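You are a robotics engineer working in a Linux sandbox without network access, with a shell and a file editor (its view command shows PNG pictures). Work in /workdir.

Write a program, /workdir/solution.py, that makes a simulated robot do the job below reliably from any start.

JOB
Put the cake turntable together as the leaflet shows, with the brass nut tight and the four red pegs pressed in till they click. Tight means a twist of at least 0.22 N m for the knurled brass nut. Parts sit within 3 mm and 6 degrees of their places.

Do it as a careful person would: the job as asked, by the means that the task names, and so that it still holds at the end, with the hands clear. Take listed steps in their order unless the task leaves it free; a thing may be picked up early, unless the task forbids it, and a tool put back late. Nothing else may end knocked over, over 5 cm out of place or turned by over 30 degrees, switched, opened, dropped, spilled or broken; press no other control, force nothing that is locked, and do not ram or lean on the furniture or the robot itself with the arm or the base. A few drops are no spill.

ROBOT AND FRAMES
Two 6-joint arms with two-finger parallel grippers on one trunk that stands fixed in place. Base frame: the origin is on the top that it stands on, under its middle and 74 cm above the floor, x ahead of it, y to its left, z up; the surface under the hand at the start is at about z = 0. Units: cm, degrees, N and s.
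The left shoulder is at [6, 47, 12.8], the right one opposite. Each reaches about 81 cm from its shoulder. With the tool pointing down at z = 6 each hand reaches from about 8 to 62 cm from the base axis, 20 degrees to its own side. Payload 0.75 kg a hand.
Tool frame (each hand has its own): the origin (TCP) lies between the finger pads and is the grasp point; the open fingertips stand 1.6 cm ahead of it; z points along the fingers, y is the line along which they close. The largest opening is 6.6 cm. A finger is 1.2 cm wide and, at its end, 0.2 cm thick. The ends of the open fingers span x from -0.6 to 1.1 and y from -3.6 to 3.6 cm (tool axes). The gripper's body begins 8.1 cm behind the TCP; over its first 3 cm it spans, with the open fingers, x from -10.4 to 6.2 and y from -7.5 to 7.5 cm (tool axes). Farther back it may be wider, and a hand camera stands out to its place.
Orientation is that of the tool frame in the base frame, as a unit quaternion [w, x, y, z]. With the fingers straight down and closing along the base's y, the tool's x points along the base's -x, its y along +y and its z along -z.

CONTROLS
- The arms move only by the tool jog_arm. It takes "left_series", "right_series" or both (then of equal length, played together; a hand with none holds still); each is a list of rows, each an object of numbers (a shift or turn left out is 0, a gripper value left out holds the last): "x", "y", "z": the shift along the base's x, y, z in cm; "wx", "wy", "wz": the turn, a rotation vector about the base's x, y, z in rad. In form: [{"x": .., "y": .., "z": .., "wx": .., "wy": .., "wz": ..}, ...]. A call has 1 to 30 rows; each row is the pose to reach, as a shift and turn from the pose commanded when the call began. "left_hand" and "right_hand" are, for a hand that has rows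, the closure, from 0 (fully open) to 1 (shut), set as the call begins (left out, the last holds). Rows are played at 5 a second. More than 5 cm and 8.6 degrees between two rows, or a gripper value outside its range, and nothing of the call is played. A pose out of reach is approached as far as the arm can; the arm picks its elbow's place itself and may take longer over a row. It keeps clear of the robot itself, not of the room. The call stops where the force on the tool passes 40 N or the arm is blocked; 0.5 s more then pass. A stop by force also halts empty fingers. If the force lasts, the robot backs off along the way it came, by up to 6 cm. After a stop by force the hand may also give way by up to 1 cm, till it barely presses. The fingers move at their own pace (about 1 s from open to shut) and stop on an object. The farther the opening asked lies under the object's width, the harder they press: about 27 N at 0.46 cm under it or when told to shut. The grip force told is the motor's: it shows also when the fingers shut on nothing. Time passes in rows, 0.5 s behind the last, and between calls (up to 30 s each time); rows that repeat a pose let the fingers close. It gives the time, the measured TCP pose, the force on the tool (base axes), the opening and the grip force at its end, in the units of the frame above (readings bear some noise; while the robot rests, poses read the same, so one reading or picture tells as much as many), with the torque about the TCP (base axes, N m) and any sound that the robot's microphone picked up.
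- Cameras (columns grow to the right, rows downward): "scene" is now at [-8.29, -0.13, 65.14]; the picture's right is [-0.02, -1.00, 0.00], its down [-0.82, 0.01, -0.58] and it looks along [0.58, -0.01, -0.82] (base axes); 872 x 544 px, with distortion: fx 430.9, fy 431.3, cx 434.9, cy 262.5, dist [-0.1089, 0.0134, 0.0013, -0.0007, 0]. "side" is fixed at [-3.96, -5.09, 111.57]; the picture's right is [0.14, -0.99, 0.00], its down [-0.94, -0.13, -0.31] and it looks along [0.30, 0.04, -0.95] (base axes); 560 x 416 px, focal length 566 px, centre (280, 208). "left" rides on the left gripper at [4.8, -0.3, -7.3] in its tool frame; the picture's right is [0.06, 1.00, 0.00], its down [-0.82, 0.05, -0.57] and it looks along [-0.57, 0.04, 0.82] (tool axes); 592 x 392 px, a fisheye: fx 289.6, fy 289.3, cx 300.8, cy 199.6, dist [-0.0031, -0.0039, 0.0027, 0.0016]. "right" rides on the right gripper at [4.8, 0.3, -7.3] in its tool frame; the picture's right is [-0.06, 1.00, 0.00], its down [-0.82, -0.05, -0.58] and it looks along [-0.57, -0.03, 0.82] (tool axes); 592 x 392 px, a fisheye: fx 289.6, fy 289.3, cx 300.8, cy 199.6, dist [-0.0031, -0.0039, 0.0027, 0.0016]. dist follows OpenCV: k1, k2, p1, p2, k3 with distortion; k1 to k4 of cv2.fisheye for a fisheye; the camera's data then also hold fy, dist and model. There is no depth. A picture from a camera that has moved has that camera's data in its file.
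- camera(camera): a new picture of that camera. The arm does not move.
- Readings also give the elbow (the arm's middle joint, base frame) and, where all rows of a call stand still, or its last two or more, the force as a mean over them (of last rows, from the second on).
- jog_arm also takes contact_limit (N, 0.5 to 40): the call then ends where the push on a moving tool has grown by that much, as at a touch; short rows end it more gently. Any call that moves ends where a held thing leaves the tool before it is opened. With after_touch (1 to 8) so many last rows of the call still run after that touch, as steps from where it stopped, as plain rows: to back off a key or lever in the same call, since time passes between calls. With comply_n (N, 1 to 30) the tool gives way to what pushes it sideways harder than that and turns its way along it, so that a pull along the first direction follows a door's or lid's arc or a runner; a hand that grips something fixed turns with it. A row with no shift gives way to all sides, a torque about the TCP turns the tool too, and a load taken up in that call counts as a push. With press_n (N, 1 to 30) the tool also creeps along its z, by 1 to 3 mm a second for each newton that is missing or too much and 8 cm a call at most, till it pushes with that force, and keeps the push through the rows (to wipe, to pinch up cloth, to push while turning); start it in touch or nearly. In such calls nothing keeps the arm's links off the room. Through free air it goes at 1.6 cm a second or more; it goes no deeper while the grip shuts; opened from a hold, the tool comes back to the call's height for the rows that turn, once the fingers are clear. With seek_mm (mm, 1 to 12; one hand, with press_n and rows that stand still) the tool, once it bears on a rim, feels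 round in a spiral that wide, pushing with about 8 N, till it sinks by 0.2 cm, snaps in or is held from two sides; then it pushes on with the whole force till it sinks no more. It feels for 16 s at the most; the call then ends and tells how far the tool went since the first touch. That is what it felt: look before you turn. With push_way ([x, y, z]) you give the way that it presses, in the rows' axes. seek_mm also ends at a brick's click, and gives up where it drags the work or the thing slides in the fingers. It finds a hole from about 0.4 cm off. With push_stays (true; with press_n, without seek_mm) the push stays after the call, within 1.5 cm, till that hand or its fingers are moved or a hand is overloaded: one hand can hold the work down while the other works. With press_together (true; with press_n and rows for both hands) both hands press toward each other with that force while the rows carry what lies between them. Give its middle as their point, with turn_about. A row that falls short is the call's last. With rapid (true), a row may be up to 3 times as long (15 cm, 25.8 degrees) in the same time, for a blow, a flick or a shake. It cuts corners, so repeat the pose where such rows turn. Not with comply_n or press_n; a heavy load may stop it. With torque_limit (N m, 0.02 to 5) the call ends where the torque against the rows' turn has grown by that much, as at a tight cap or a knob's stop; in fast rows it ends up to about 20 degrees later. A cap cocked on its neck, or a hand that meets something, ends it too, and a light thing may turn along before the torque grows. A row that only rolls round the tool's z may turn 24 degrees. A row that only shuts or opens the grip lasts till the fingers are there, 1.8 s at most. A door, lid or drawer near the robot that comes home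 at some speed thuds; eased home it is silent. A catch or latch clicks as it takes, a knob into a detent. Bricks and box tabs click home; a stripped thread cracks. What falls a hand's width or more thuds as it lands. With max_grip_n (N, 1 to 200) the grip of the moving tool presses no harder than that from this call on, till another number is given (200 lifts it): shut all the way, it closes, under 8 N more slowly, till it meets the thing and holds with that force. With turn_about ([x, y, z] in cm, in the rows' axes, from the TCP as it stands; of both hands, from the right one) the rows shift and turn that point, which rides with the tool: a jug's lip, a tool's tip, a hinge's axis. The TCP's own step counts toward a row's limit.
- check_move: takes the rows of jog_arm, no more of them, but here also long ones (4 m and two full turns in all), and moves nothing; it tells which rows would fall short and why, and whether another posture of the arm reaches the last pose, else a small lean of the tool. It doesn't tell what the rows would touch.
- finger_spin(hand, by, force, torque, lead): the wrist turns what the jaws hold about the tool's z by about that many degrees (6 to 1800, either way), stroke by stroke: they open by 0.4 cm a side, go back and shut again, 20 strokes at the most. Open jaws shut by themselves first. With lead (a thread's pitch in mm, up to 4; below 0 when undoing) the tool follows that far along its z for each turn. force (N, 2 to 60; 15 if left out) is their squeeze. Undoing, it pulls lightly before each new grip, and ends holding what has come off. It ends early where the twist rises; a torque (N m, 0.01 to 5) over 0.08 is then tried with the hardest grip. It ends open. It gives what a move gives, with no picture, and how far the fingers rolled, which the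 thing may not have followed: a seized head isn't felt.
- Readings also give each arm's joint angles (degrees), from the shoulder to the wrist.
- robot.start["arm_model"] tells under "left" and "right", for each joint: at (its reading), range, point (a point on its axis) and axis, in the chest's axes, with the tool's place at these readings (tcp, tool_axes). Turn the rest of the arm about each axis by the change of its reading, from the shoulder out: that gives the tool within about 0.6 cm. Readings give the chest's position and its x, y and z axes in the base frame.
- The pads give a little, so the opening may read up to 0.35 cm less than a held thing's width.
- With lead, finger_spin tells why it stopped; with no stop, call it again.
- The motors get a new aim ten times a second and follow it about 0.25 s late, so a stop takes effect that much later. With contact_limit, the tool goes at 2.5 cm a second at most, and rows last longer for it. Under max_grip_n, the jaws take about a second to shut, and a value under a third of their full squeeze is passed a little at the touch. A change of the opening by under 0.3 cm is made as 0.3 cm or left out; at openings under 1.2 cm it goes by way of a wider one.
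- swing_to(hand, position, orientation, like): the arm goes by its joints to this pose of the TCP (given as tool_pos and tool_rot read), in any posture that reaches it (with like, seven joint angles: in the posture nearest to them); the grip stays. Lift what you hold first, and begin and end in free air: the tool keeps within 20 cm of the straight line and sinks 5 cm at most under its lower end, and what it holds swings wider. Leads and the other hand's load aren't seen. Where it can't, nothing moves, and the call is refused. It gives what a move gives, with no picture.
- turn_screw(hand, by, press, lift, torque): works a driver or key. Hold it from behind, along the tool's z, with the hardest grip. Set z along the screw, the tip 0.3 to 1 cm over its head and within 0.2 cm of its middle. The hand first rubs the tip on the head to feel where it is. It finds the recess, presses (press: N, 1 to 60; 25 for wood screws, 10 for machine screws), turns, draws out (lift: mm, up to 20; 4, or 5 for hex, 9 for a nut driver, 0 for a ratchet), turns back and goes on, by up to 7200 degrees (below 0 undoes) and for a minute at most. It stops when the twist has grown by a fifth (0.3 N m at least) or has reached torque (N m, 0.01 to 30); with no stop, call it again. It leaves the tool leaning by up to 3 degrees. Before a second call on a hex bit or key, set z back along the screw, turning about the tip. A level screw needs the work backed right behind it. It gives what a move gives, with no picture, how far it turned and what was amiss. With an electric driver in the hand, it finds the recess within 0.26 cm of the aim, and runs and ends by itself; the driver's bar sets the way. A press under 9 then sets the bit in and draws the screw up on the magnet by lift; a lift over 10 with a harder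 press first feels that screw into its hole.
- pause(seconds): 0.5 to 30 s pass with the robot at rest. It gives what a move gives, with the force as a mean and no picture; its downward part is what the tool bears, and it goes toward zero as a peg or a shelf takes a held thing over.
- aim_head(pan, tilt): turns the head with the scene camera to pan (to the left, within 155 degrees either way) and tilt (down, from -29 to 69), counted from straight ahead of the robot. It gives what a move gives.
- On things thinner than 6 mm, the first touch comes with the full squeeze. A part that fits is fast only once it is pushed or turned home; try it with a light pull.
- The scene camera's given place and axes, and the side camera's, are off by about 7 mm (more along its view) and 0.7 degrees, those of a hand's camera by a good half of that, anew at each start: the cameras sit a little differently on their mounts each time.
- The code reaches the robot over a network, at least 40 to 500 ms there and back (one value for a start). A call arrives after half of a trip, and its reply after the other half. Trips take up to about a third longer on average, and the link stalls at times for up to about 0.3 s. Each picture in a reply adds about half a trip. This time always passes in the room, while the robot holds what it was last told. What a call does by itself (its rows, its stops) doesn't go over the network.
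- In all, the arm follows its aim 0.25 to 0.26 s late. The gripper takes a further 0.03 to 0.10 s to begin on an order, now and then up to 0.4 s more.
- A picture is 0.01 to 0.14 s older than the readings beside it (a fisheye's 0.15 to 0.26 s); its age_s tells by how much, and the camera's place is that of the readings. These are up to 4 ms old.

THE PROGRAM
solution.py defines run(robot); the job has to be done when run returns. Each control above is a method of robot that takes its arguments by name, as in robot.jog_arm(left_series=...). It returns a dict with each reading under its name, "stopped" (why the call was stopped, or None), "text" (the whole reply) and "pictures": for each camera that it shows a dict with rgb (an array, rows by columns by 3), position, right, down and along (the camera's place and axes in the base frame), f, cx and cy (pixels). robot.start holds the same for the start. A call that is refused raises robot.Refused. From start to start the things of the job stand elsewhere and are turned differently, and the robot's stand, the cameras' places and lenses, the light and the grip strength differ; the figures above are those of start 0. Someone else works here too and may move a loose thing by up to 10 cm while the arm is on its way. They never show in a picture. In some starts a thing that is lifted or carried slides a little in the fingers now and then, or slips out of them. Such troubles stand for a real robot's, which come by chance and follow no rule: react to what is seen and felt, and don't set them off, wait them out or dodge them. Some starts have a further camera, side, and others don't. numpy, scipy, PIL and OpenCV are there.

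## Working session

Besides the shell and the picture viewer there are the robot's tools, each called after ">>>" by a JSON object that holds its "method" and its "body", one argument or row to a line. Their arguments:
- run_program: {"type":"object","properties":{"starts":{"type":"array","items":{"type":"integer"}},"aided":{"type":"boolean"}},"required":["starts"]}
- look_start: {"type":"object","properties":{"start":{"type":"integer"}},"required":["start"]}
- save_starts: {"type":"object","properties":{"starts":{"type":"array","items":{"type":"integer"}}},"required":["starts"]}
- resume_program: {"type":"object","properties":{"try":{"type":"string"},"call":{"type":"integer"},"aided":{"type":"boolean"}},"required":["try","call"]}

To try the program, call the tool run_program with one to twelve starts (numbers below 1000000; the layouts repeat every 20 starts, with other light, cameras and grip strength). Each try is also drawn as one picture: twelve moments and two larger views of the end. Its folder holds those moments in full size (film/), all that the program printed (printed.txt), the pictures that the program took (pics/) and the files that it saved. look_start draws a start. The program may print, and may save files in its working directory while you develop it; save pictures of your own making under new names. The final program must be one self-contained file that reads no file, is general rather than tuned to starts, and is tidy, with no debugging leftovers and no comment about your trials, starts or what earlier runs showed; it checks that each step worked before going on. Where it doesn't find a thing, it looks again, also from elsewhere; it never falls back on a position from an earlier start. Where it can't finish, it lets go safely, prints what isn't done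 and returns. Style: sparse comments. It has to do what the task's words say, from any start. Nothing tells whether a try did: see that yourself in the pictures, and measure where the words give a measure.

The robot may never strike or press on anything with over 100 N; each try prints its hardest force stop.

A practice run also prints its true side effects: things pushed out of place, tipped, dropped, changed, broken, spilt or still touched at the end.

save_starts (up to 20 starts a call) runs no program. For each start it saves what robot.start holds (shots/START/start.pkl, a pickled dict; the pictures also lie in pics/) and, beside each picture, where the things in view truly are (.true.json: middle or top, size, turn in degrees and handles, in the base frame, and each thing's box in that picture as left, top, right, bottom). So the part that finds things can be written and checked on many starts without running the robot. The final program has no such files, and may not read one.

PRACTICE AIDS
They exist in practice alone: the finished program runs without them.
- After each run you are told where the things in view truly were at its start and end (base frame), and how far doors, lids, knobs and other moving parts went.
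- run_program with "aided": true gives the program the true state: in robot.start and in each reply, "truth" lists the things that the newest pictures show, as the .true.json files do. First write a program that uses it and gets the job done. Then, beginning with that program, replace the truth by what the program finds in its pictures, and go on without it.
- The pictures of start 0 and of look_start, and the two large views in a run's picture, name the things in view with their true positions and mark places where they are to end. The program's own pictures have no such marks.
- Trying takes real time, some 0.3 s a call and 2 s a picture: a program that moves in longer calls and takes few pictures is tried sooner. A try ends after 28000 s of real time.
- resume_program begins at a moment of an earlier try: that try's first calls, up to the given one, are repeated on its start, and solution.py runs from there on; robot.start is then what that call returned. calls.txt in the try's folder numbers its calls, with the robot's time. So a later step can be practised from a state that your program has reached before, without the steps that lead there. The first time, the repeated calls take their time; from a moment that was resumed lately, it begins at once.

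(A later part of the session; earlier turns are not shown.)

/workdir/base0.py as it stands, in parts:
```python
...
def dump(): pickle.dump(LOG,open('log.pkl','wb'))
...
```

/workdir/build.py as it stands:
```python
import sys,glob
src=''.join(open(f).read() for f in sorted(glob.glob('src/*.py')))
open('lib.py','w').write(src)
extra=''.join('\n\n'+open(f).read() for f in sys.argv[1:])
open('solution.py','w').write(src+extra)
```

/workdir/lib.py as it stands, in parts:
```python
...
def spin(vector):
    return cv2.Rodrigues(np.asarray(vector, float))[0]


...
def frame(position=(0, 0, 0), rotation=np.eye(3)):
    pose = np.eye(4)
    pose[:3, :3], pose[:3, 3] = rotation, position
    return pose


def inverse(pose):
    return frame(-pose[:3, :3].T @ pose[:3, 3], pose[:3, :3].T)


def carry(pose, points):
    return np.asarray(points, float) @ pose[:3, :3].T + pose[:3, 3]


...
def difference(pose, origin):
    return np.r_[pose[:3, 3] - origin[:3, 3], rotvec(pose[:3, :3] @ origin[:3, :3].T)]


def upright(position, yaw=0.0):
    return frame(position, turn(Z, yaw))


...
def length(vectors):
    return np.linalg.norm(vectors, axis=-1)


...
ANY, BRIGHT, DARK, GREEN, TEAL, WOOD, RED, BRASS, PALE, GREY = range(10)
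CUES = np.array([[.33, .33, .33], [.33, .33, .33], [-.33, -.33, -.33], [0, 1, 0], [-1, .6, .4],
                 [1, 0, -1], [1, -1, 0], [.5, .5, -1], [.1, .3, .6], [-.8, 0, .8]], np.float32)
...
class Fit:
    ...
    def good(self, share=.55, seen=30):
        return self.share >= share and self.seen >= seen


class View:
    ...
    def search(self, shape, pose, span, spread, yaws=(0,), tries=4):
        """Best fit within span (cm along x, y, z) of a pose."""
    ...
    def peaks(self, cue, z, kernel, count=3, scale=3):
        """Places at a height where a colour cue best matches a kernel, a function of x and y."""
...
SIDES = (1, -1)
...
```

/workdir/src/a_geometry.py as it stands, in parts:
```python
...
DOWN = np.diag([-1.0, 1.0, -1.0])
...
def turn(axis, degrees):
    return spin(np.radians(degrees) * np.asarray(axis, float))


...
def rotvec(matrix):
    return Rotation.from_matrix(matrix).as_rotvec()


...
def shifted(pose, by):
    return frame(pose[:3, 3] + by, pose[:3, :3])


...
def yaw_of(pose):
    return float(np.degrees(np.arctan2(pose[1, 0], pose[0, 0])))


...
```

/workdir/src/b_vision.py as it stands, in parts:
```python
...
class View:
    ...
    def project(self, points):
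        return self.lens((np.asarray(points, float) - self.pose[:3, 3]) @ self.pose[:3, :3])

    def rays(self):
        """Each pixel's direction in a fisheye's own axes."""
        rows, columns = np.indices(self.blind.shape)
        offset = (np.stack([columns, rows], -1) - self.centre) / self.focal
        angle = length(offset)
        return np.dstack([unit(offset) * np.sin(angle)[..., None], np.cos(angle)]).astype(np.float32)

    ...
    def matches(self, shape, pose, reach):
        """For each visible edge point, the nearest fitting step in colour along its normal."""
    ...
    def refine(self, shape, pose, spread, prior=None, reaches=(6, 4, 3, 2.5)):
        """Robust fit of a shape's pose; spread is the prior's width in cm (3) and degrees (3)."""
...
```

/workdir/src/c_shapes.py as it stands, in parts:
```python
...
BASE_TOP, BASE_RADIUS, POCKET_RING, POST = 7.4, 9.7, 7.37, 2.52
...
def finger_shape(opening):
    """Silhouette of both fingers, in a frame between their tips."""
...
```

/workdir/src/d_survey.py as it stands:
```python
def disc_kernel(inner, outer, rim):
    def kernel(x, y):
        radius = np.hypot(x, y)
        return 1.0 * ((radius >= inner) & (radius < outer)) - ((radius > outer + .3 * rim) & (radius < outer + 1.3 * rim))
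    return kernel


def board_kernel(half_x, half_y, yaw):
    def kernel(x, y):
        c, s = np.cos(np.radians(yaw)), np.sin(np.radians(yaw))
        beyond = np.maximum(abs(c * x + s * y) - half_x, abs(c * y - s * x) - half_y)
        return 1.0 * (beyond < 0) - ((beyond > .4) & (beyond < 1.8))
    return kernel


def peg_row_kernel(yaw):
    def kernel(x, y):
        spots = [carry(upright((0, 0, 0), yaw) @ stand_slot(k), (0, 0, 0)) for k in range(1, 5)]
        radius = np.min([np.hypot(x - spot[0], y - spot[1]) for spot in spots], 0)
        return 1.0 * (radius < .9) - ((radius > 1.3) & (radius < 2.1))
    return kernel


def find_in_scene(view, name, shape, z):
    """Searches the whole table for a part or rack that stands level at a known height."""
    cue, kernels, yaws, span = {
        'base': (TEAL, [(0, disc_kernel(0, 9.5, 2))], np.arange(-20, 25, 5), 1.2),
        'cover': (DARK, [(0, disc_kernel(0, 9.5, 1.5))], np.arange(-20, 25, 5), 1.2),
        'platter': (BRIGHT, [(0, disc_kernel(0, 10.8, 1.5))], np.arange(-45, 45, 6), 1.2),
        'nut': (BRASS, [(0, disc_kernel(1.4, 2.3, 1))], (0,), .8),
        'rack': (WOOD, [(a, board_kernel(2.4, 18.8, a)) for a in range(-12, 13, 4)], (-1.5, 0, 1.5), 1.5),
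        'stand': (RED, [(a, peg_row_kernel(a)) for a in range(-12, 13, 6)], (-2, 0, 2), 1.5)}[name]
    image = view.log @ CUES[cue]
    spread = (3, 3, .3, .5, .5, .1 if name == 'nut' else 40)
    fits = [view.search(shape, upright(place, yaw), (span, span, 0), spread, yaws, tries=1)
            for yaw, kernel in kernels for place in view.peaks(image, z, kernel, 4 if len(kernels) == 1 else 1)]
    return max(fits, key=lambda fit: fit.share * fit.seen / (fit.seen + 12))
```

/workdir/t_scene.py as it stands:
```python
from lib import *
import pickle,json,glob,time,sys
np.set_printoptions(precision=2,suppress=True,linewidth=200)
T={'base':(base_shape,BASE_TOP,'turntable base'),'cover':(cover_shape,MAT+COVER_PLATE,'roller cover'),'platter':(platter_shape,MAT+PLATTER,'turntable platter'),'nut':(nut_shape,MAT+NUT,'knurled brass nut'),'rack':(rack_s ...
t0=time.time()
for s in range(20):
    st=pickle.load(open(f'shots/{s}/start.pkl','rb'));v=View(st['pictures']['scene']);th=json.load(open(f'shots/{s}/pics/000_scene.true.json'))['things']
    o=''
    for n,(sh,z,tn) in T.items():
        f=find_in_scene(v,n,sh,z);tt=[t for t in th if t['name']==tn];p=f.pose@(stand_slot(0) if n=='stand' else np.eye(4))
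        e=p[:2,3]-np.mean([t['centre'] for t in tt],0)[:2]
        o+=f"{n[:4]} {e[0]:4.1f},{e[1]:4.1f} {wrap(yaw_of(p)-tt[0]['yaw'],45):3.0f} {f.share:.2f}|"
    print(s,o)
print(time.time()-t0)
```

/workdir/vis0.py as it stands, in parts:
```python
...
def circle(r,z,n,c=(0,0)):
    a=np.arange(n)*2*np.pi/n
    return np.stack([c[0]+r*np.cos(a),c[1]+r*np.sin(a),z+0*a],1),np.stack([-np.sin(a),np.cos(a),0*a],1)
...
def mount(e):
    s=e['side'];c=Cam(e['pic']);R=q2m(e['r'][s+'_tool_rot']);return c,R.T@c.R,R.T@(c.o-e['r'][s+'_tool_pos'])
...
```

```bash
cd /workdir; python3 - <<'E'
import re
s=open('src/d_survey.py').read()
s=s[:s.index('def find_in_scene')]+'''def best_of(fits):
    return max(fits, key=lambda fit: fit.share * fit.seen / (fit.seen + 12))


def find_in_scene(view, name, shape, z):
    """Searches the whole table for a part or rack that stands level at a known height."""
    cue, kernels, yaws, span = {
        'base': (TEAL, [(0, disc_kernel(0, 9.5, 2))], np.arange(-20, 25, 5), (1.2, 1.2, 0)),
        'cover': (DARK, [(0, disc_kernel(0, 9.5, 1.5))], np.arange(-20, 25, 5), (1.2, 1.2, 0)),
        'platter': (BRIGHT, [(0, disc_kernel(0, 10.8, 1.5))], np.arange(-45, 45, 6), (1.2, 1.2, 0)),
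        'nut': (BRASS, [(0, disc_kernel(1.4, 2.3, 1))], (0,), (.8, .8, 0)),
        'rack': (WOOD, [(a, board_kernel(2.4, 18.8, a)) for a in range(-12, 13, 4)], (-1.5, 0, 1.5), (1.2, 7, 0)),
        'stand': (RED, [(a, peg_row_kernel(a)) for a in range(-12, 13, 6)], (-2, 0, 2), (1.2, 5.5, 0))}[name]
    image = view.log @ CUES[cue]
    spread = (5, 5, .3, .5, .5, .1 if name == 'nut' else 40)
    fits = []
    for yaw, kernel in sorted(kernels, key=lambda option: abs(option[0])):
        for place in view.peaks(image, z, kernel, 5):
            fits.append(view.search(shape, upright(place, yaw), span, spread, yaws, tries=3))
            if fits[-1].good(.9):
                return fits[-1]
    return best_of(fits)
'''
open('src/d_survey.py','w').write(s)
E
cat > src/e_arm.py <<'E'


# The fingertips' middle in the tool frame.
TIP = frame((.42, 0, 1.6))
# A joint that moves rests this far (degrees) behind its aim, and sags by SAG.
PLAY = np.radians([.17, .85, .55, .15, .3, .3])
SAG = np.radians([0, 0, .6, 0, -.1, 0])
FULL_OPENING = 6.6


class Chain:
    """Kinematics of one arm, from its shoulder to the fingertips' middle."""

    def __init__(self, start, side):
        model = start['arm_model'][side]
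        points = np.array(model['point']) + start['chest position']
        self.shoulder, elbow, wrist = points[1], points[3], points[5]
        self.upper, self.fore = length(elbow - self.shoulder), length(wrist - elbow)
        self.hand = length(np.array(model['tcp']) + start['chest position'] - wrist)
        self.to_wrist = inverse(TIP)[:3, 3] - self.hand * Z

    def wrist(self, pose):
        return carry(pose, self.to_wrist)

    def slack(self, pose):
        return self.upper + self.fore - length(self.wrist(pose) - self.shoulder)

    def forward(self, q):
        waist = spin(q[0] * Z)
        fore = waist @ spin((q[1] + q[2]) * Y)
        wrist = self.shoulder + self.upper * (waist @ spin(q[1] * Y))[:, 2] + self.fore * fore[:, 2]
        rotation = fore @ spin(q[3] * Z) @ spin(q[4] * Y) @ spin(q[5] * Z)
        return frame(wrist - rotation @ self.to_wrist, rotation)

    def solve(self, pose, near):
        way = self.wrist(pose) - self.shoulder
        cosine = (way @ way - self.upper ** 2 - self.fore ** 2) / (2 * self.upper * self.fore)
        elbow = np.arccos(np.clip(cosine, -1, 1))
        waist = np.arctan2(way[1], way[0])
        lift = (np.arctan2(length(way[:2]), way[2])
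                - np.arctan2(self.fore * np.sin(elbow), self.upper + self.fore * np.cos(elbow)))
        rest = (spin(waist * Z) @ spin((lift + elbow) * Y)).T @ pose[:3, :3]
        options = [np.array([waist, lift, elbow, np.arctan2(s * rest[1, 2], s * rest[0, 2]),
                             s * np.arccos(np.clip(rest[2, 2], -1, 1)), np.arctan2(s * rest[2, 1], -s * rest[2, 0])])
                   for s in SIDES]
        return min(options, key=lambda q: abs(q[3] - near[3]) + abs(q[4] - near[4]))

    def jacobian(self, q):
        pose = self.forward(q)
        return np.stack([difference(self.forward(q + 1e-5 * e), pose) / 1e-5 for e in np.eye(6)], 1)
E
python3 build.py; python3 t_scene.py | cut -c70-; python3 - <<'E'
from lib import *
import pickle
np.set_printoptions(precision=2,suppress=True,linewidth=200)
def q2m(q): return Rotation.from_quat([q[1],q[2],q[3],q[0]]).as_matrix()
L=pickle.load(open('runs/003_start3/log.pkl','rb'))
for side in ('left','right'):
    K=Chain(L[0]['r'],side);print(K.upper,K.fore,K.hand,K.shoulder);q=np.radians([0,0,0,0,90,0]);rows=[];prev=None
    for e in L[1:]:
        if e['kind']!='move' or e['side']!=side: continue
        r=e['r'];qm=K.solve(frame(r[side+'_tool_pos'],q2m(r[side+'_tool_rot']))@TIP,q);qc=K.solve(frame(e['p'],e['R'])@TIP,q)
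        qj=np.array(r[side+'_joint angles'])[[0,1,3,4,5,6]]*([-1,1,1,-1,1,-1] if side=='left' else 1)+[0,11.23,-11.23,0,0,0]
        if prev is not None and e['tag'] in('','rand','pre'): rows.append(np.degrees(np.r_[qm-qc,qc-prev,np.radians(qj)-qm]))
        prev=qc
    rows=np.array(rows);print(len(rows),'joint reading - IK',rows[:,12:].mean(0),rows[:,12:].std(0))
    for j in range(6):
        p=rows[rows[:,6+j]>2,j];n=rows[rows[:,6+j]<-2,j]
        if len(p) and len(n): print(j,'sag %.2f play %.2f sd %.2f %.2f'%((p.mean()+n.mean())/2,(n.mean()-p.mean())/2,p.std(),n.std()),len(p),len(n))
E
```

```text
0.92|nut  0.7,-0.4   0 1.00|rack  1.1,-0.3   1 0.95|stan  0.6,-0.3   1 0.92|
0.84|nut  0.3,-0.3  -0 1.00|rack -0.1,-0.4  -1 0.94|stan  0.4,-0.2  -0 0.96|
0.87|nut -0.1, 0.2  -1 1.00|rack  0.0, 0.3  -0 0.93|stan -0.1, 0.2   0 0.97|
0.90|nut  0.2, 1.1  -0 0.98|rack  0.4, 0.9   1 0.90|stan  0.0, 1.1   1 0.97|
0.86|nut  0.4,-1.0   1 0.98|rack  0.6,-0.9   1 0.88|stan  0.4,-0.9   1 0.94|
0.87|nut  0.5, 0.7  -0 1.00|rack  0.6, 0.8  -0 0.91|stan  0.8, 0.7  -0 0.98|
0.87|nut  0.3,-0.1  -0 0.99|rack  0.1,-0.3  -0 0.94|stan  0.3, 0.0   0 0.98|
0.94|nut  1.7,-1.0  -0 1.00|rack  0.9,-1.2  -1 0.91|stan  1.9,-0.9  -0 0.99|
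0.84|nut  0.1, 0.6   1 0.95|rack -0.1, 0.3  -0 0.91|stan -0.1, 0.7   1 0.96|
0.89|nut  1.7, 0.6  -0 0.98|rack  1.6, 0.6  -1 0.91|stan  1.8, 0.6  -0 0.94|
 0.84|nut -1.4,-0.3   0 1.00|rack -1.2,-0.3   0 0.87|stan -1.3,-0.3   1 0.95|
 0.84|nut  0.0,-0.3  -0 0.96|rack -0.2,-0.3  -0 0.88|stan  0.2,-0.2  -0 0.94|
 0.88|nut -0.9,-0.9   1 0.98|rack -1.2,-1.0  -0 0.86|stan -0.9,-0.8   0 0.95|
 0.85|nut -0.5,-0.4  -0 1.00|rack -0.7,-0.2  -0 0.94|stan -0.2,-0.3  -0 0.98|
 0.80|nut  0.4, 1.4   1 0.97|rack -0.0, 1.1   0 0.92|stan  0.2, 1.5   1 0.94|
 0.85|nut -0.5,-0.5   2 0.98|rack -0.6,-0.5  -0 0.84|stan -0.4,-0.3  -0 0.95|
 0.92|nut -0.1,-0.2  -0 0.97|rack  0.0,-0.2   0 0.92|stan  0.1,-0.2   0 0.96|
 0.81|nut -0.1, 0.6  -0 1.00|rack  0.4, 0.7   0 0.91|stan  0.2, 0.6   0 0.94|
 0.85|nut  0.4,-0.5   0 1.00|rack  0.4,-0.5  -0 0.95|stan  0.5,-0.4  -0 0.97|
 0.82|nut -0.9,-0.8  -0 0.99|rack -0.3,-0.6   1 0.95|stan -0.6,-0.7   0 0.98|

30.58513691321325 30.00734243481085 19.982634961385852 [ 6.   47.   12.81]
73 joint reading - IK [ 0.02  0.02 -0.05 -0.04  0.03  0.06] [0.04 0.07 0.11 0.06 0.09 0.06]
0 sag -0.02 play -0.05 sd 0.54 0.24 19 16
1 sag -0.25 play 0.78 sd 0.58 0.88 21 34
2 sag 0.61 play 0.58 sd 0.43 0.64 33 24
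3 sag -0.67 play 0.65 sd 0.74 0.00 3 1
4 sag -0.04 play 0.30 sd 0.49 0.36 20 24
5 sag 0.15 play 0.19 sd 0.44 0.52 26 31
30.588471684606933 29.99419943922491 19.97256618464438 [  6.   -47.    12.81]
11 joint reading - IK [-0.04 -0.   -0.02  0.06  0.06 -0.13] [0.04 0.04 0.03 0.07 0.05 0.07]
1 sag -0.24 play 0.43 sd 0.10 0.25 4 2
2 sag 0.37 play 0.69 sd 0.12 0.20 2 3
4 sag 0.40 play 0.05 sd 0.24 0.44 2 4
5 sag -0.52 play -0.39 sd 0.28 0.00 3 1
```

```bash
cd /workdir; cat >> src/e_arm.py <<'E'


class Arm:
    """One arm with its camera. Poses are those of the fingertips' middle, corrected by what it has seen."""

    def __init__(self, robot, side):
        self.robot, self.side = robot, side
        self.chain = Chain(robot.start, side)
        self.joints = np.radians([0, 0, 0, 0, 90, 0])
        self.take(robot.start)
        self.lag = -SAG
        self.offsets, self.doubt = np.zeros(6), np.eye(6) * np.radians(1.5) ** 2
        view = View(robot.start['pictures'][side])
        self.rays = view.rays()
        self.told_mount = inverse(self.chain.forward(self.joints)) @ view.pose
        self.mount = self.told_mount
        self.scene_shift = np.zeros(3)
        self.trained = False

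    def take(self, reply):
        w, x, y, z = reply[self.side + '_tool_rot']
        tool = frame(reply[self.side + '_tool_pos'], Rotation.from_quat([x, y, z, w]).as_matrix())
        self.joints = self.chain.solve(tool @ TIP, self.joints)
        self.opening = reply[self.side + '_opening']
        self.force = np.array(reply[self.side + '_contact_force'])
        self.reply = reply
        return reply

    @property
    def pose(self):
        return self.chain.forward(self.joints + self.offsets)

    def solve(self, pose, near=None):
        return self.chain.solve(pose, self.joints if near is None else near) - self.offsets

    def reaches(self, pose, slack=.8):
        q = self.chain.solve(pose, np.radians([0, 0, 0, 0, 90, 0])) - self.offsets
        return (self.chain.slack(pose) > slack and -100 < np.degrees(q[4]) < 121 and abs(np.degrees(q[5])) < 166)

    def play(self, aims, opening=None, free=True, **options):
        """Plays rows of joint aims and keeps track of how far the joints lag behind them."""
        origin = self.chain.forward(self.joints + self.lag) @ inverse(TIP)
        changes = [difference(self.chain.forward(aim) @ inverse(TIP), origin) for aim in aims]
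        options[self.side + '_series'] = [dict(zip(('x', 'y', 'z', 'wx', 'wy', 'wz'), map(float, c))) for c in changes]
        if opening is not None:
            options[self.side + '_hand'] = float(np.clip(1 - opening / FULL_OPENING, 0, 1))
        before = self.joints
        reply = self.take(self.robot.jog_arm(**options))
        self.lag = aims[-1] - self.joints
        if free or reply['stopped'] or 'press_n' in options:
            heading = np.sign(aims[-1] - before + SAG) * (abs(self.joints - before) > np.radians(.25))
            fresh = (heading != 0) & (heading * (self.lag + SAG) > 0)
            self.lag = np.where(fresh, heading * PLAY, np.clip(self.lag + SAG, -PLAY, PLAY)) - SAG
        return reply

    def route(self, start, goal, near, step):
        """Joint rows along which the wrist runs straight and the hand rolls the way its joint allows."""
        roll = self.solve(goal, near)[5] - near[5]
        swing = rotvec(goal[:3, :3] @ spin(-roll * Z) @ start[:3, :3].T)
        wrists = self.chain.wrist(start), self.chain.wrist(goal)
        total = length(swing + roll * start[:3, 2])
        count = int(np.ceil(max(length(goal[:3, 3] - start[:3, 3]) / step, np.degrees(total) / 6.5, 1)))
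        shares = np.arange(1, count + 1) / count
        if count > 2:
            shares = np.r_[.35 / count, shares[:-1], 1 - .3 / count, 1]
        rows = []
        for share in shares:
            rotation = spin(share * swing) @ start[:3, :3] @ spin(share * roll * Z)
            wrist = wrists[0] + share * (wrists[1] - wrists[0])
            near = self.solve(frame(wrist - rotation @ self.chain.to_wrist, rotation), near)
            rows.append(near)
        return rows

    def move(self, *goals, step=3.2, opening=None, free=True, **options):
        rows, start = [self.joints], self.pose
        for goal in goals:
            rows += self.route(start, goal, rows[-1], step)
            start = goal
        while len(rows) > 1:
            batch, rows = rows[:21], rows[20:]
            aims, lag, anchor = [], self.lag, batch[0]
            for row in batch[1:]:
                going = abs(row - anchor) > np.radians(.08)
                lag = np.where(going, np.sign(row - anchor) * PLAY - SAG, lag)
                anchor = np.where(going, row, anchor)
                aims.append(anchor + lag)
            if self.play(self.spaced(aims), opening, free, **options)['stopped']:
                break
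        return self.reply

    def spaced(self, aims):
        """The aims with rows put in wherever a step would be too long for the robot."""
        rows = [self.joints + self.lag]
        for aim in aims:
            change = difference(self.chain.forward(aim), self.chain.forward(rows[-1]))
            count = int(np.ceil(max(length(change[:3]) / 4.5, np.degrees(length(change[3:])) / 8.2, 1)))
            rows += list(np.linspace(rows[-1], aim, count + 1)[1:])
        return rows[1:]

    def settle(self, goal, across=.05, up=.15, degrees=1.0, point=(0, 0, 0), tries=6):
        """Small corrections till a point that rides with the hand is there; joints that stick are spared."""
        scale = 1 / np.r_[across, across, up, np.radians([degrees] * 3)]
        for attempt in range(tries + 1):
            miss = difference(goal @ frame(point), self.pose @ frame(point)) * scale
            if max(length(miss[:2]), abs(miss[2]), length(miss[3:])) < 1:
                return True
            if attempt == tries:
                return False
            jacobian = self.chain.jacobian(self.joints + self.offsets)
            jacobian[:3] += np.cross(jacobian[3:].T, self.pose[:3, :3] @ point).T
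            jacobian *= scale[:, None]
            options = []
            for used in itertools.product((False, True), repeat=6):
                used = np.array(used)
                columns = jacobian * used
                change = np.linalg.solve(columns.T @ columns + np.eye(6) / np.radians(4) ** 2, columns.T @ miss)
                lag = np.where(used, np.sign(change) * PLAY - SAG, self.lag)
                risk = (np.radians(.03) * used + .15 * abs(lag - self.lag)) * length(jacobian.T)
                options.append((np.sum((miss - jacobian @ change) ** 2) + np.sum(risk ** 2), change + lag))
            aim = self.joints + min(options[1:], key=lambda option: option[0])[1]
            self.play(self.spaced([aim, aim]))

    def grip(self, opening, rows=2, **options):
        self.play([self.joints + self.lag] * rows, opening, free=False, **options)
        return self.opening

    def look(self):
        view = View(self.robot.camera(camera=self.side)['pictures'][self.side])
        joints = self.chain.solve(view.pose @ inverse(self.told_mount), self.joints)
        view.joints = joints + self.offsets
        view.hand = self.chain.forward(view.joints)
        view.pose = view.hand @ self.mount
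        view.blind[(self.rays[..., 2] < np.cos(np.radians(60))) | self.finger_mask()] = 1
        return view

    def finger_mask(self):
        eye, mask = self.mount[:3, 3], False
        for s in SIDES:
            near, far = (np.array([x, s * (self.opening / 2 - .1), .04]) for x in (.57, -.5))
            inside = np.array([-.3, s * (self.opening / 2 + .6), -2.5]) - eye

            def within(point, way):
                normal = np.cross(point - eye, way)
                return self.rays @ (np.sign(normal @ inside) * normal @ self.mount[:3, :3]).astype(np.float32) > 0

            mask |= (within(near, far - near) & within(far, (-.367, s * .104, -1))
                     & (within(near, (.22, s * .457, -1)) | within(np.array([1.6, 0, -4]), Y)))
        return mask

    def calibrate(self):
        """Finds where the camera truly sits, from the open fingers' outline."""
        view = View(self.robot.camera(camera=self.side)['pictures'][self.side])
        view.pose = self.told_mount
        fingers = finger_shape(self.opening)
        fit = view.search(lambda eye: fingers, frame(), (1.3, 1.0, 1.6), (1, 1, 1, .3, .3, .5), tries=6)
        if fit.good(.7):
            self.mount = inverse(fit.pose) @ self.told_mount
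        return fit.good(.7)

    def learn(self, view, pose, z, degrees=.4):
        """Corrects the joints' offsets by a part known to lie level at a height; gives its corrected pose."""
        jacobian = self.chain.jacobian(view.joints)
        lever = pose[:3, 3] - view.hand[:3, 3]
        rows = np.vstack([jacobian[3:5], jacobian[2] + np.cross(jacobian[3:].T, lever)[:, 2]])
        miss = np.r_[np.cross(pose[:3, 2], Z)[:2], z - pose[2, 3]]
        self.doubt += np.eye(6) * np.radians(.15) ** 2
        noise = np.diag([np.radians(degrees) ** 2] * 2 + [.15 ** 2])
        gain = self.doubt @ rows.T @ np.linalg.inv(rows @ self.doubt @ rows.T + noise)
        self.doubt -= gain @ rows @ self.doubt
        self.offsets = self.offsets + gain @ miss
        view.joints = view.joints + gain @ miss
        correction = self.chain.forward(view.joints) @ inverse(view.hand)
        view.hand, view.pose = correction @ view.hand, correction @ view.pose
        self.trained = True
        return correction @ pose
E
cat > dev.py <<'E'
import pickle as _pk
np.set_printoptions(precision=2,suppress=True,linewidth=200)
_LOG=[]
class _Spy:
    def __init__(s,robot): s._r=robot; s.start=robot.start; s.Refused=robot.Refused; s.n=0; s.truth=robot.start.get('truth'); s.t=0
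    def __getattr__(s,name):
        f=getattr(s._r,name)
        def call(**kw):
            r=f(**kw); s.n+=1
            if r.get('truth') is not None: s.truth=r['truth']
            s.t=r.get('time',s.t)
            _LOG.append(dict(n=s.n,name=name,kw=kw,r={k:v for k,v in r.items() if k not in('pictures','truth')}))
            extra=[l for l in r['text'].split('\n') if not l.startswith(('left','right','chest','head','time','taken'))]
            if extra or r['stopped']: print('   #',s.n,name,r['stopped'],extra)
            return r
        return call
_SPY=[None]
def say(*a): print(f'[{_SPY[0].n} {_SPY[0].t:.0f}s]',*a)
def show(p): return f'{p[:3,3]} rv{np.degrees(rotvec(p[:3,:3]))}'
def snap(view,shape,pose,name):
    im=cv2.resize(np.clip(255*(view.rgb/255)**.8,0,255).astype(np.uint8)[:,:,::-1],None,fx=2,fy=2,interpolation=cv2.INTER_CUBIC)
    pts,tg,n,found=view.matches(shape,pose,2.5);px=view.project(pts)
    for p,t,f in zip(px,tg,found): cv2.circle(im,tuple(((p+.5)*2).astype(int)),1,(255,0,255) if f and length(p-t)<1 else (0,0,255),-1)
    cv2.putText(im,f'{_SPY[0].n} {name}',(8,30),0,1,(0,255,0),2)
    cv2.imwrite(f'v{_SPY[0].n:03d}_{name}.jpg',im,[1,88])
def run(robot):
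    spy=_Spy(robot);_SPY[0]=spy
    try: experiment(spy)
    finally: _pk.dump(_LOG,open('log.pkl','wb'))
E
cat > x1.py <<'E'
def leaning(arm,place,yaw,lean): return frame(place,turn(Z,yaw)@turn(Y,-lean)@DOWN)
def experiment(robot):
    L,R=Arm(robot,'left'),Arm(robot,'right')
    robot.aim_head(pan=0,tilt=55)
    for a,s in((L,1),(R,-1)):
        a.move(frame((27,s*45,22),DOWN));say(a.calibrate(),show(inverse(a.mount)@a.told_mount),show(a.told_mount@inverse(a.mount)))
    v=View(robot.camera(camera='scene')['pictures']['scene'])
    B=find_in_scene(v,'base',base_shape,BASE_TOP).pose;say(show(B))
    yaw=np.degrees(np.arctan2(*(B[:3,3]-L.chain.shoulder)[1::-1]))
    way=turn(Z,yaw)@X
    for k,(d,lean) in enumerate([(-4,20),(-1,25)]):
        g=leaning(L,B[:3,3]+way*d+Z*6,yaw,lean);say('slack',L.chain.slack(g));L.move(g);say('miss',difference(g,L.pose)*[1,1,1,57,57,57])
        v=L.look();f=v.search(base_shape,B,(3,3,1.5),(3,3,2,4,4,6));say(show(f.pose),f.seen,f.share);snap(v,base_shape,f.pose,'base')
        B=L.learn(v,f.pose,BASE_TOP);say(show(B),np.degrees(L.offsets))
    g=leaning(L,B[:3,3]+Z*1.2,yaw,25)
    L.move(shifted(g,2.5*Z),step=2);say('miss',difference(shifted(g,2.5*Z),L.pose)*[1,1,1,57,57,57])
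    L.move(g,step=1.5,opening=5);say('miss',difference(g,L.pose)*[1,1,1,57,57,57])
    say(L.settle(g),'miss',difference(g,L.pose)*[1,1,1,57,57,57])
    v=L.look();f=v.refine(base_shape,B,(1,1,1,2,2,2));say(show(f.pose),f.seen,f.share);snap(v,base_shape,f.pose,'base')
    say(L.grip(0),L.reply['left_grasp_force'],L.force)
    g2=leaning(L,[38.5,5,g[2,3]],yaw,25)
    L.move(g2,step=.8,free=False);say('miss',difference(g2,L.pose)*[1,1,1,57,57,57],L.force,L.opening)
    L.move(shifted(L.pose,Z*1.5),step=.5,free=False);say('lift',L.pose[:3,3]-g2[:3,3],L.force,L.opening)
    v=L.look();robot.camera(camera='scene')
    L.move(g2,step=.5,free=False);say(L.force)
    L.grip(5);L.move(shifted(g2,5*Z),opening=6.6)
    B=upright([38.5,5,BASE_TOP],yaw_of(B))
    rng=np.random.default_rng(0)
    for k in range(10):
        g=leaning(L,B[:3,3]+[rng.uniform(-7,0),rng.uniform(0,7),4.5],rng.uniform(-150,60),rng.uniform(-5,15))
        if not L.reaches(g): continue
        L.move(shifted(g,1.5*Z),g);m=difference(g,L.pose);n=robot.n;ok=L.settle(g)
        v=L.look();f=v.search(base_shape,B,(1.5,1.5,.5),(3,3,2,4,4,6))
        say('miss',m*[1,1,1,57,57,57],ok,robot.n-n-1,difference(g,v.hand)[:3],show(f.pose),f.seen,round(f.share,2));B=f.pose
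    L.move(frame((27,45,22),DOWN))
E
python3 build.py dev.py x1.py
```

```text
(no output)
```

>>> {"method": "run_program", "body": {
  "starts": [9]
}}

```text
start 9: the program ran to its end; ended at 111 s after 82 calls; force stops 0; side effects: none; picture: runs/004_start9/film.png
truly, at the start (base frame, cm): turntable base middle [41.8, -2.9, 5.7], turned -90.0 degrees; roller middle [24.6, -9.8, 3.5], turned 0.0 degrees; roller middle [24.6, -14.5, 3.5], turned 0.0 degrees; roller middle [24.5, -19.2, 3.5], turned 0.0 degrees; roller middle [24.5, -23.9, 3.5], turned 0.0 degrees; roller middle [24.5, -28.6, 3.5], turned 0.0 degrees; roller middle [24.4, -33.3, 3.5], turned 0.0 degrees; roller middle [24.4, -38.0, 3.5], turned 0.0 degrees; roller middle [24.4, -42.7, 3.5], turned 0.0 degrees; roller cover middle [41.8, -32.9, 2.1], turned -80.0 degrees; steel spindle middle [23.9, 12.1, 3.7], turned -90.0 degrees; turntable platter middle [41.2, 27.1, 2.7], turned -90.0 degrees; knurled brass nut middle [25.1, 2.7, 2.0], turned -90.0 degrees; stop peg middle [24.1, 30.5, 3.4], turned -90.0 degrees; stop peg middle [24.0, 25.9, 3.4], turned -90.0 degrees; stop peg middle [24.0, 21.3, 3.4], turned -90.0 degrees
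truly, at the end (base frame, cm): turntable base middle [38.1, 4.0, 5.7], turned -86.0 degrees; roller middle [24.6, -9.8, 3.5], turned 0.0 degrees; roller middle [24.6, -14.5, 3.5], turned 0.0 degrees; roller middle [24.5, -19.2, 3.5], turned 0.0 degrees; roller middle [24.5, -23.9, 3.5], turned 0.0 degrees; roller middle [24.5, -28.6, 3.5], turned 0.0 degrees; roller middle [24.4, -33.3, 3.5], turned 0.0 degrees; roller middle [24.4, -38.0, 3.5], turned 0.0 degrees; roller middle [24.4, -42.7, 3.5], turned 0.0 degrees; roller cover middle [41.8, -32.9, 2.1], turned -80.0 degrees; steel spindle middle [23.9, 12.1, 3.7], turned -90.0 degrees; turntable platter middle [41.2, 27.1, 2.7], turned -90.0 degrees; knurled brass nut middle [25.1, 2.7, 2.0], turned -90.0 degrees; stop peg middle [24.0, 30.5, 3.4], turned -90.0 degrees; stop peg middle [24.0, 25.9, 3.4], turned -90.0 degrees; stop peg middle [24.0, 21.3, 3.4], turned -90.0 degrees
[3 3s] True [ 0.02 -0.34  0.24] rv[-0.03 -0.17  0.17] [ 0.13 -0.02  0.38] rv[ 0.04 -0.04  0.24]
[5 6s] True [-0.12 -0.17  0.01] rv[ 0.07  0.21 -0.24] [ 0.15 -0.08  0.11] rv[-0.04  0.07 -0.32]
[6 6s] [43.61 -2.25  7.32] rv[ 0.35 -0.56 -0.42]
[6 6s] slack 5.464895531169027
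[7 11s] miss [ 0.24  0.08  1.32 -1.76 -1.14  0.22]
[8 11s] [41.79 -3.14  7.17] rv[-0.51  0.11 -1.18] 287 0.9372822299651568
[8 11s] [41.75 -2.86  7.39] rv[-0.06 -0.01 -1.3 ] [-0.   -0.34  0.05  0.34  0.58  0.11]
[8 11s] slack 5.103978228852284
[9 12s] miss [ 0.11  0.48  1.12 -0.9  -0.9   0.42]
[10 12s] [41.87 -2.81  7.33] rv[ 0.01 -0.12 -1.23] 243 0.9629629629629629
[10 12s] [41.85 -2.8   7.38] rv[-0.01 -0.07 -1.16] [ 0.   -0.4   0.06  0.32  0.65  0.04]
[11 13s] miss [-0.14  0.13  1.1  -0.5  -0.15 -0.14]
[12 15s] miss [-0.19  0.21  0.25  0.26  0.12 -0.01]
[15 18s] True miss [ 0.04 -0.02 -0.04 -0.15  0.23  0.28]
[16 18s] [41.85 -2.69  7.41] rv[ 0.03 -0.1  -1.06] 198 0.9747474747474747
[17 20s] 2.77 31.3 [ 0.8 -0.7 -1.5]
[18 23s] miss [ 0.48  1.33 -0.12  1.06  0.97  2.  ] [ 17.3 -26.7  -0.4] 2.74
[19 25s] lift [-0.6  -0.75  0.29] [ -3.9   1.9 -15.8] 2.72
[22 27s] [  8.6 -14.8  -1.6]
[28 36s] miss [ 0.07  0.06  0.27 -0.33 -1.38 -0.1 ] True 2 [-0.17  0.11 -0.03] [37.96  3.95  7.37] rv[-0.12  0.38  3.29] 256 0.96
[37 48s] miss [ 0.14  0.02 -0.01  0.1  -0.15 -0.41] False 6 [ 0.01 -0.09  0.04] [37.83  4.05  7.36] rv[-0.09  0.21  3.36] 269 0.96
[39 51s] miss [-0.03  0.01  0.13 -0.47  0.31  0.01] True 0 [-0.03  0.05  0.17] [37.75  3.91  7.38] rv[-0.34  0.36  3.37] 219 0.92
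[47 60s] miss [ 0.13  0.08 -0.32  0.23 -0.14  0.29] False 6 [ 0.05 -0.01 -0.21] [37.84  4.08  7.4 ] rv[-0.31  0.41  3.19] 266 0.94
[53 69s] miss [-0.03 -0.11  0.25 -0.44 -1.49  0.25] True 4 [-0.09  0.03 -0.07] [37.91  4.01  7.44] rv[-0.23  0.27  3.25] 276 0.94
[58 76s] miss [ 0.03  0.04 -0.06 -1.25  0.55  0.09] True 3 [-0.01 -0.06 -0.01] [37.88  4.05  7.29] rv[0.02 0.51 3.33] 286 0.86
[66 87s] miss [-0.1   0.03  0.49 -1.29  0.76 -0.12] False 6 [ 0.01  0.04 -0.03] [37.74  4.    7.28] rv[-0.03  0.83  3.37] 222 0.96
[71 94s] miss [ 0.04 -0.   -0.14  0.3  -1.48 -0.64] True 3 [ 0.01 -0.04  0.06] [37.79  4.02  7.38] rv[-0.2   0.35  3.28] 263 0.94
[77 101s] miss [-0.12  0.2  -0.27  0.84 -0.24  0.42] True 4 [-0.04  0.02  0.02] [37.86  3.98  7.38] rv[-0.19  0.43  3.35] 284 0.85
[81 107s] miss [-0.03 -0.16  0.21 -1.45 -0.03  0.04] True 2 [0.04 0.09 0.  ] [37.72  3.89  7.39] rv[-0.12  0.54  3.44] 187 0.89
```

```bash
cd /workdir && ls && wc -l src/*.py && cat build.py dev.py
```

```text
base0.py
build.py
dev.py
kin.py
lib.py
m1.png
m2.png
mont.py
pics
runs
shots
solution.py
src
start0
t_scene.py
vis0.py
x1.py
   79 src/a_geometry.py
  231 src/b_vision.py
  147 src/c_shapes.py
   47 src/d_survey.py
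  225 src/e_arm.py
  729 total
import sys,glob
src=''.join(open(f).read() for f in sorted(glob.glob('src/*.py')))
open('lib.py','w').write(src)
extra=''.join('\n\n'+open(f).read() for f in sys.argv[1:])
open('solution.py','w').write(src+extra)
import pickle as _pk
np.set_printoptions(precision=2,suppress=True,linewidth=200)
_LOG=[]
class _Spy:
    def __init__(s,robot): s._r=robot; s.start=robot.start; s.Refused=robot.Refused; s.n=0; s.truth=robot.start.get('truth'); s.t=0
    def __getattr__(s,name):
        f=getattr(s._r,name)
        def call(**kw):
            r=f(**kw); s.n+=1
            if r.get('truth') is not None: s.truth=r['truth']
            s.t=r.get('time',s.t)
            _LOG.append(dict(n=s.n,name=name,kw=kw,r={k:v for k,v in r.items() if k not in('pictures','truth')}))
            extra=[l for l in r['text'].split('\n') if not l.startswith(('left','right','chest','head','time','taken'))]
            if extra or r['stopped']: print('   #',s.n,name,r['stopped'],extra)
            return r
        return call
_SPY=[None]
def say(*a): print(f'[{_SPY[0].n} {_SPY[0].t:.0f}s]',*a)
def show(p): return f'{p[:3,3]} rv{np.degrees(rotvec(p[:3,:3]))}'
def snap(view,shape,pose,name):
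    im=cv2.resize(np.clip(255*(view.rgb/255)**.8,0,255).astype(np.uint8)[:,:,::-1],None,fx=2,fy=2,interpolation=cv2.INTER_CUBIC)
    pts,tg,n,found=view.matches(shape,pose,2.5);px=view.project(pts)
    for p,t,f in zip(px,tg,found): cv2.circle(im,tuple(((p+.5)*2).astype(int)),1,(255,0,255) if f and length(p-t)<1 else (0,0,255),-1)
    cv2.putText(im,f'{_SPY[0].n} {name}',(8,30),0,1,(0,255,0),2)
    cv2.imwrite(f'v{_SPY[0].n:03d}_{name}.jpg',im,[1,88])
def run(robot):
    spy=_Spy(robot);_SPY[0]=spy
    try: experiment(spy)
    finally: _pk.dump(_LOG,open('log.pkl','wb'))
```

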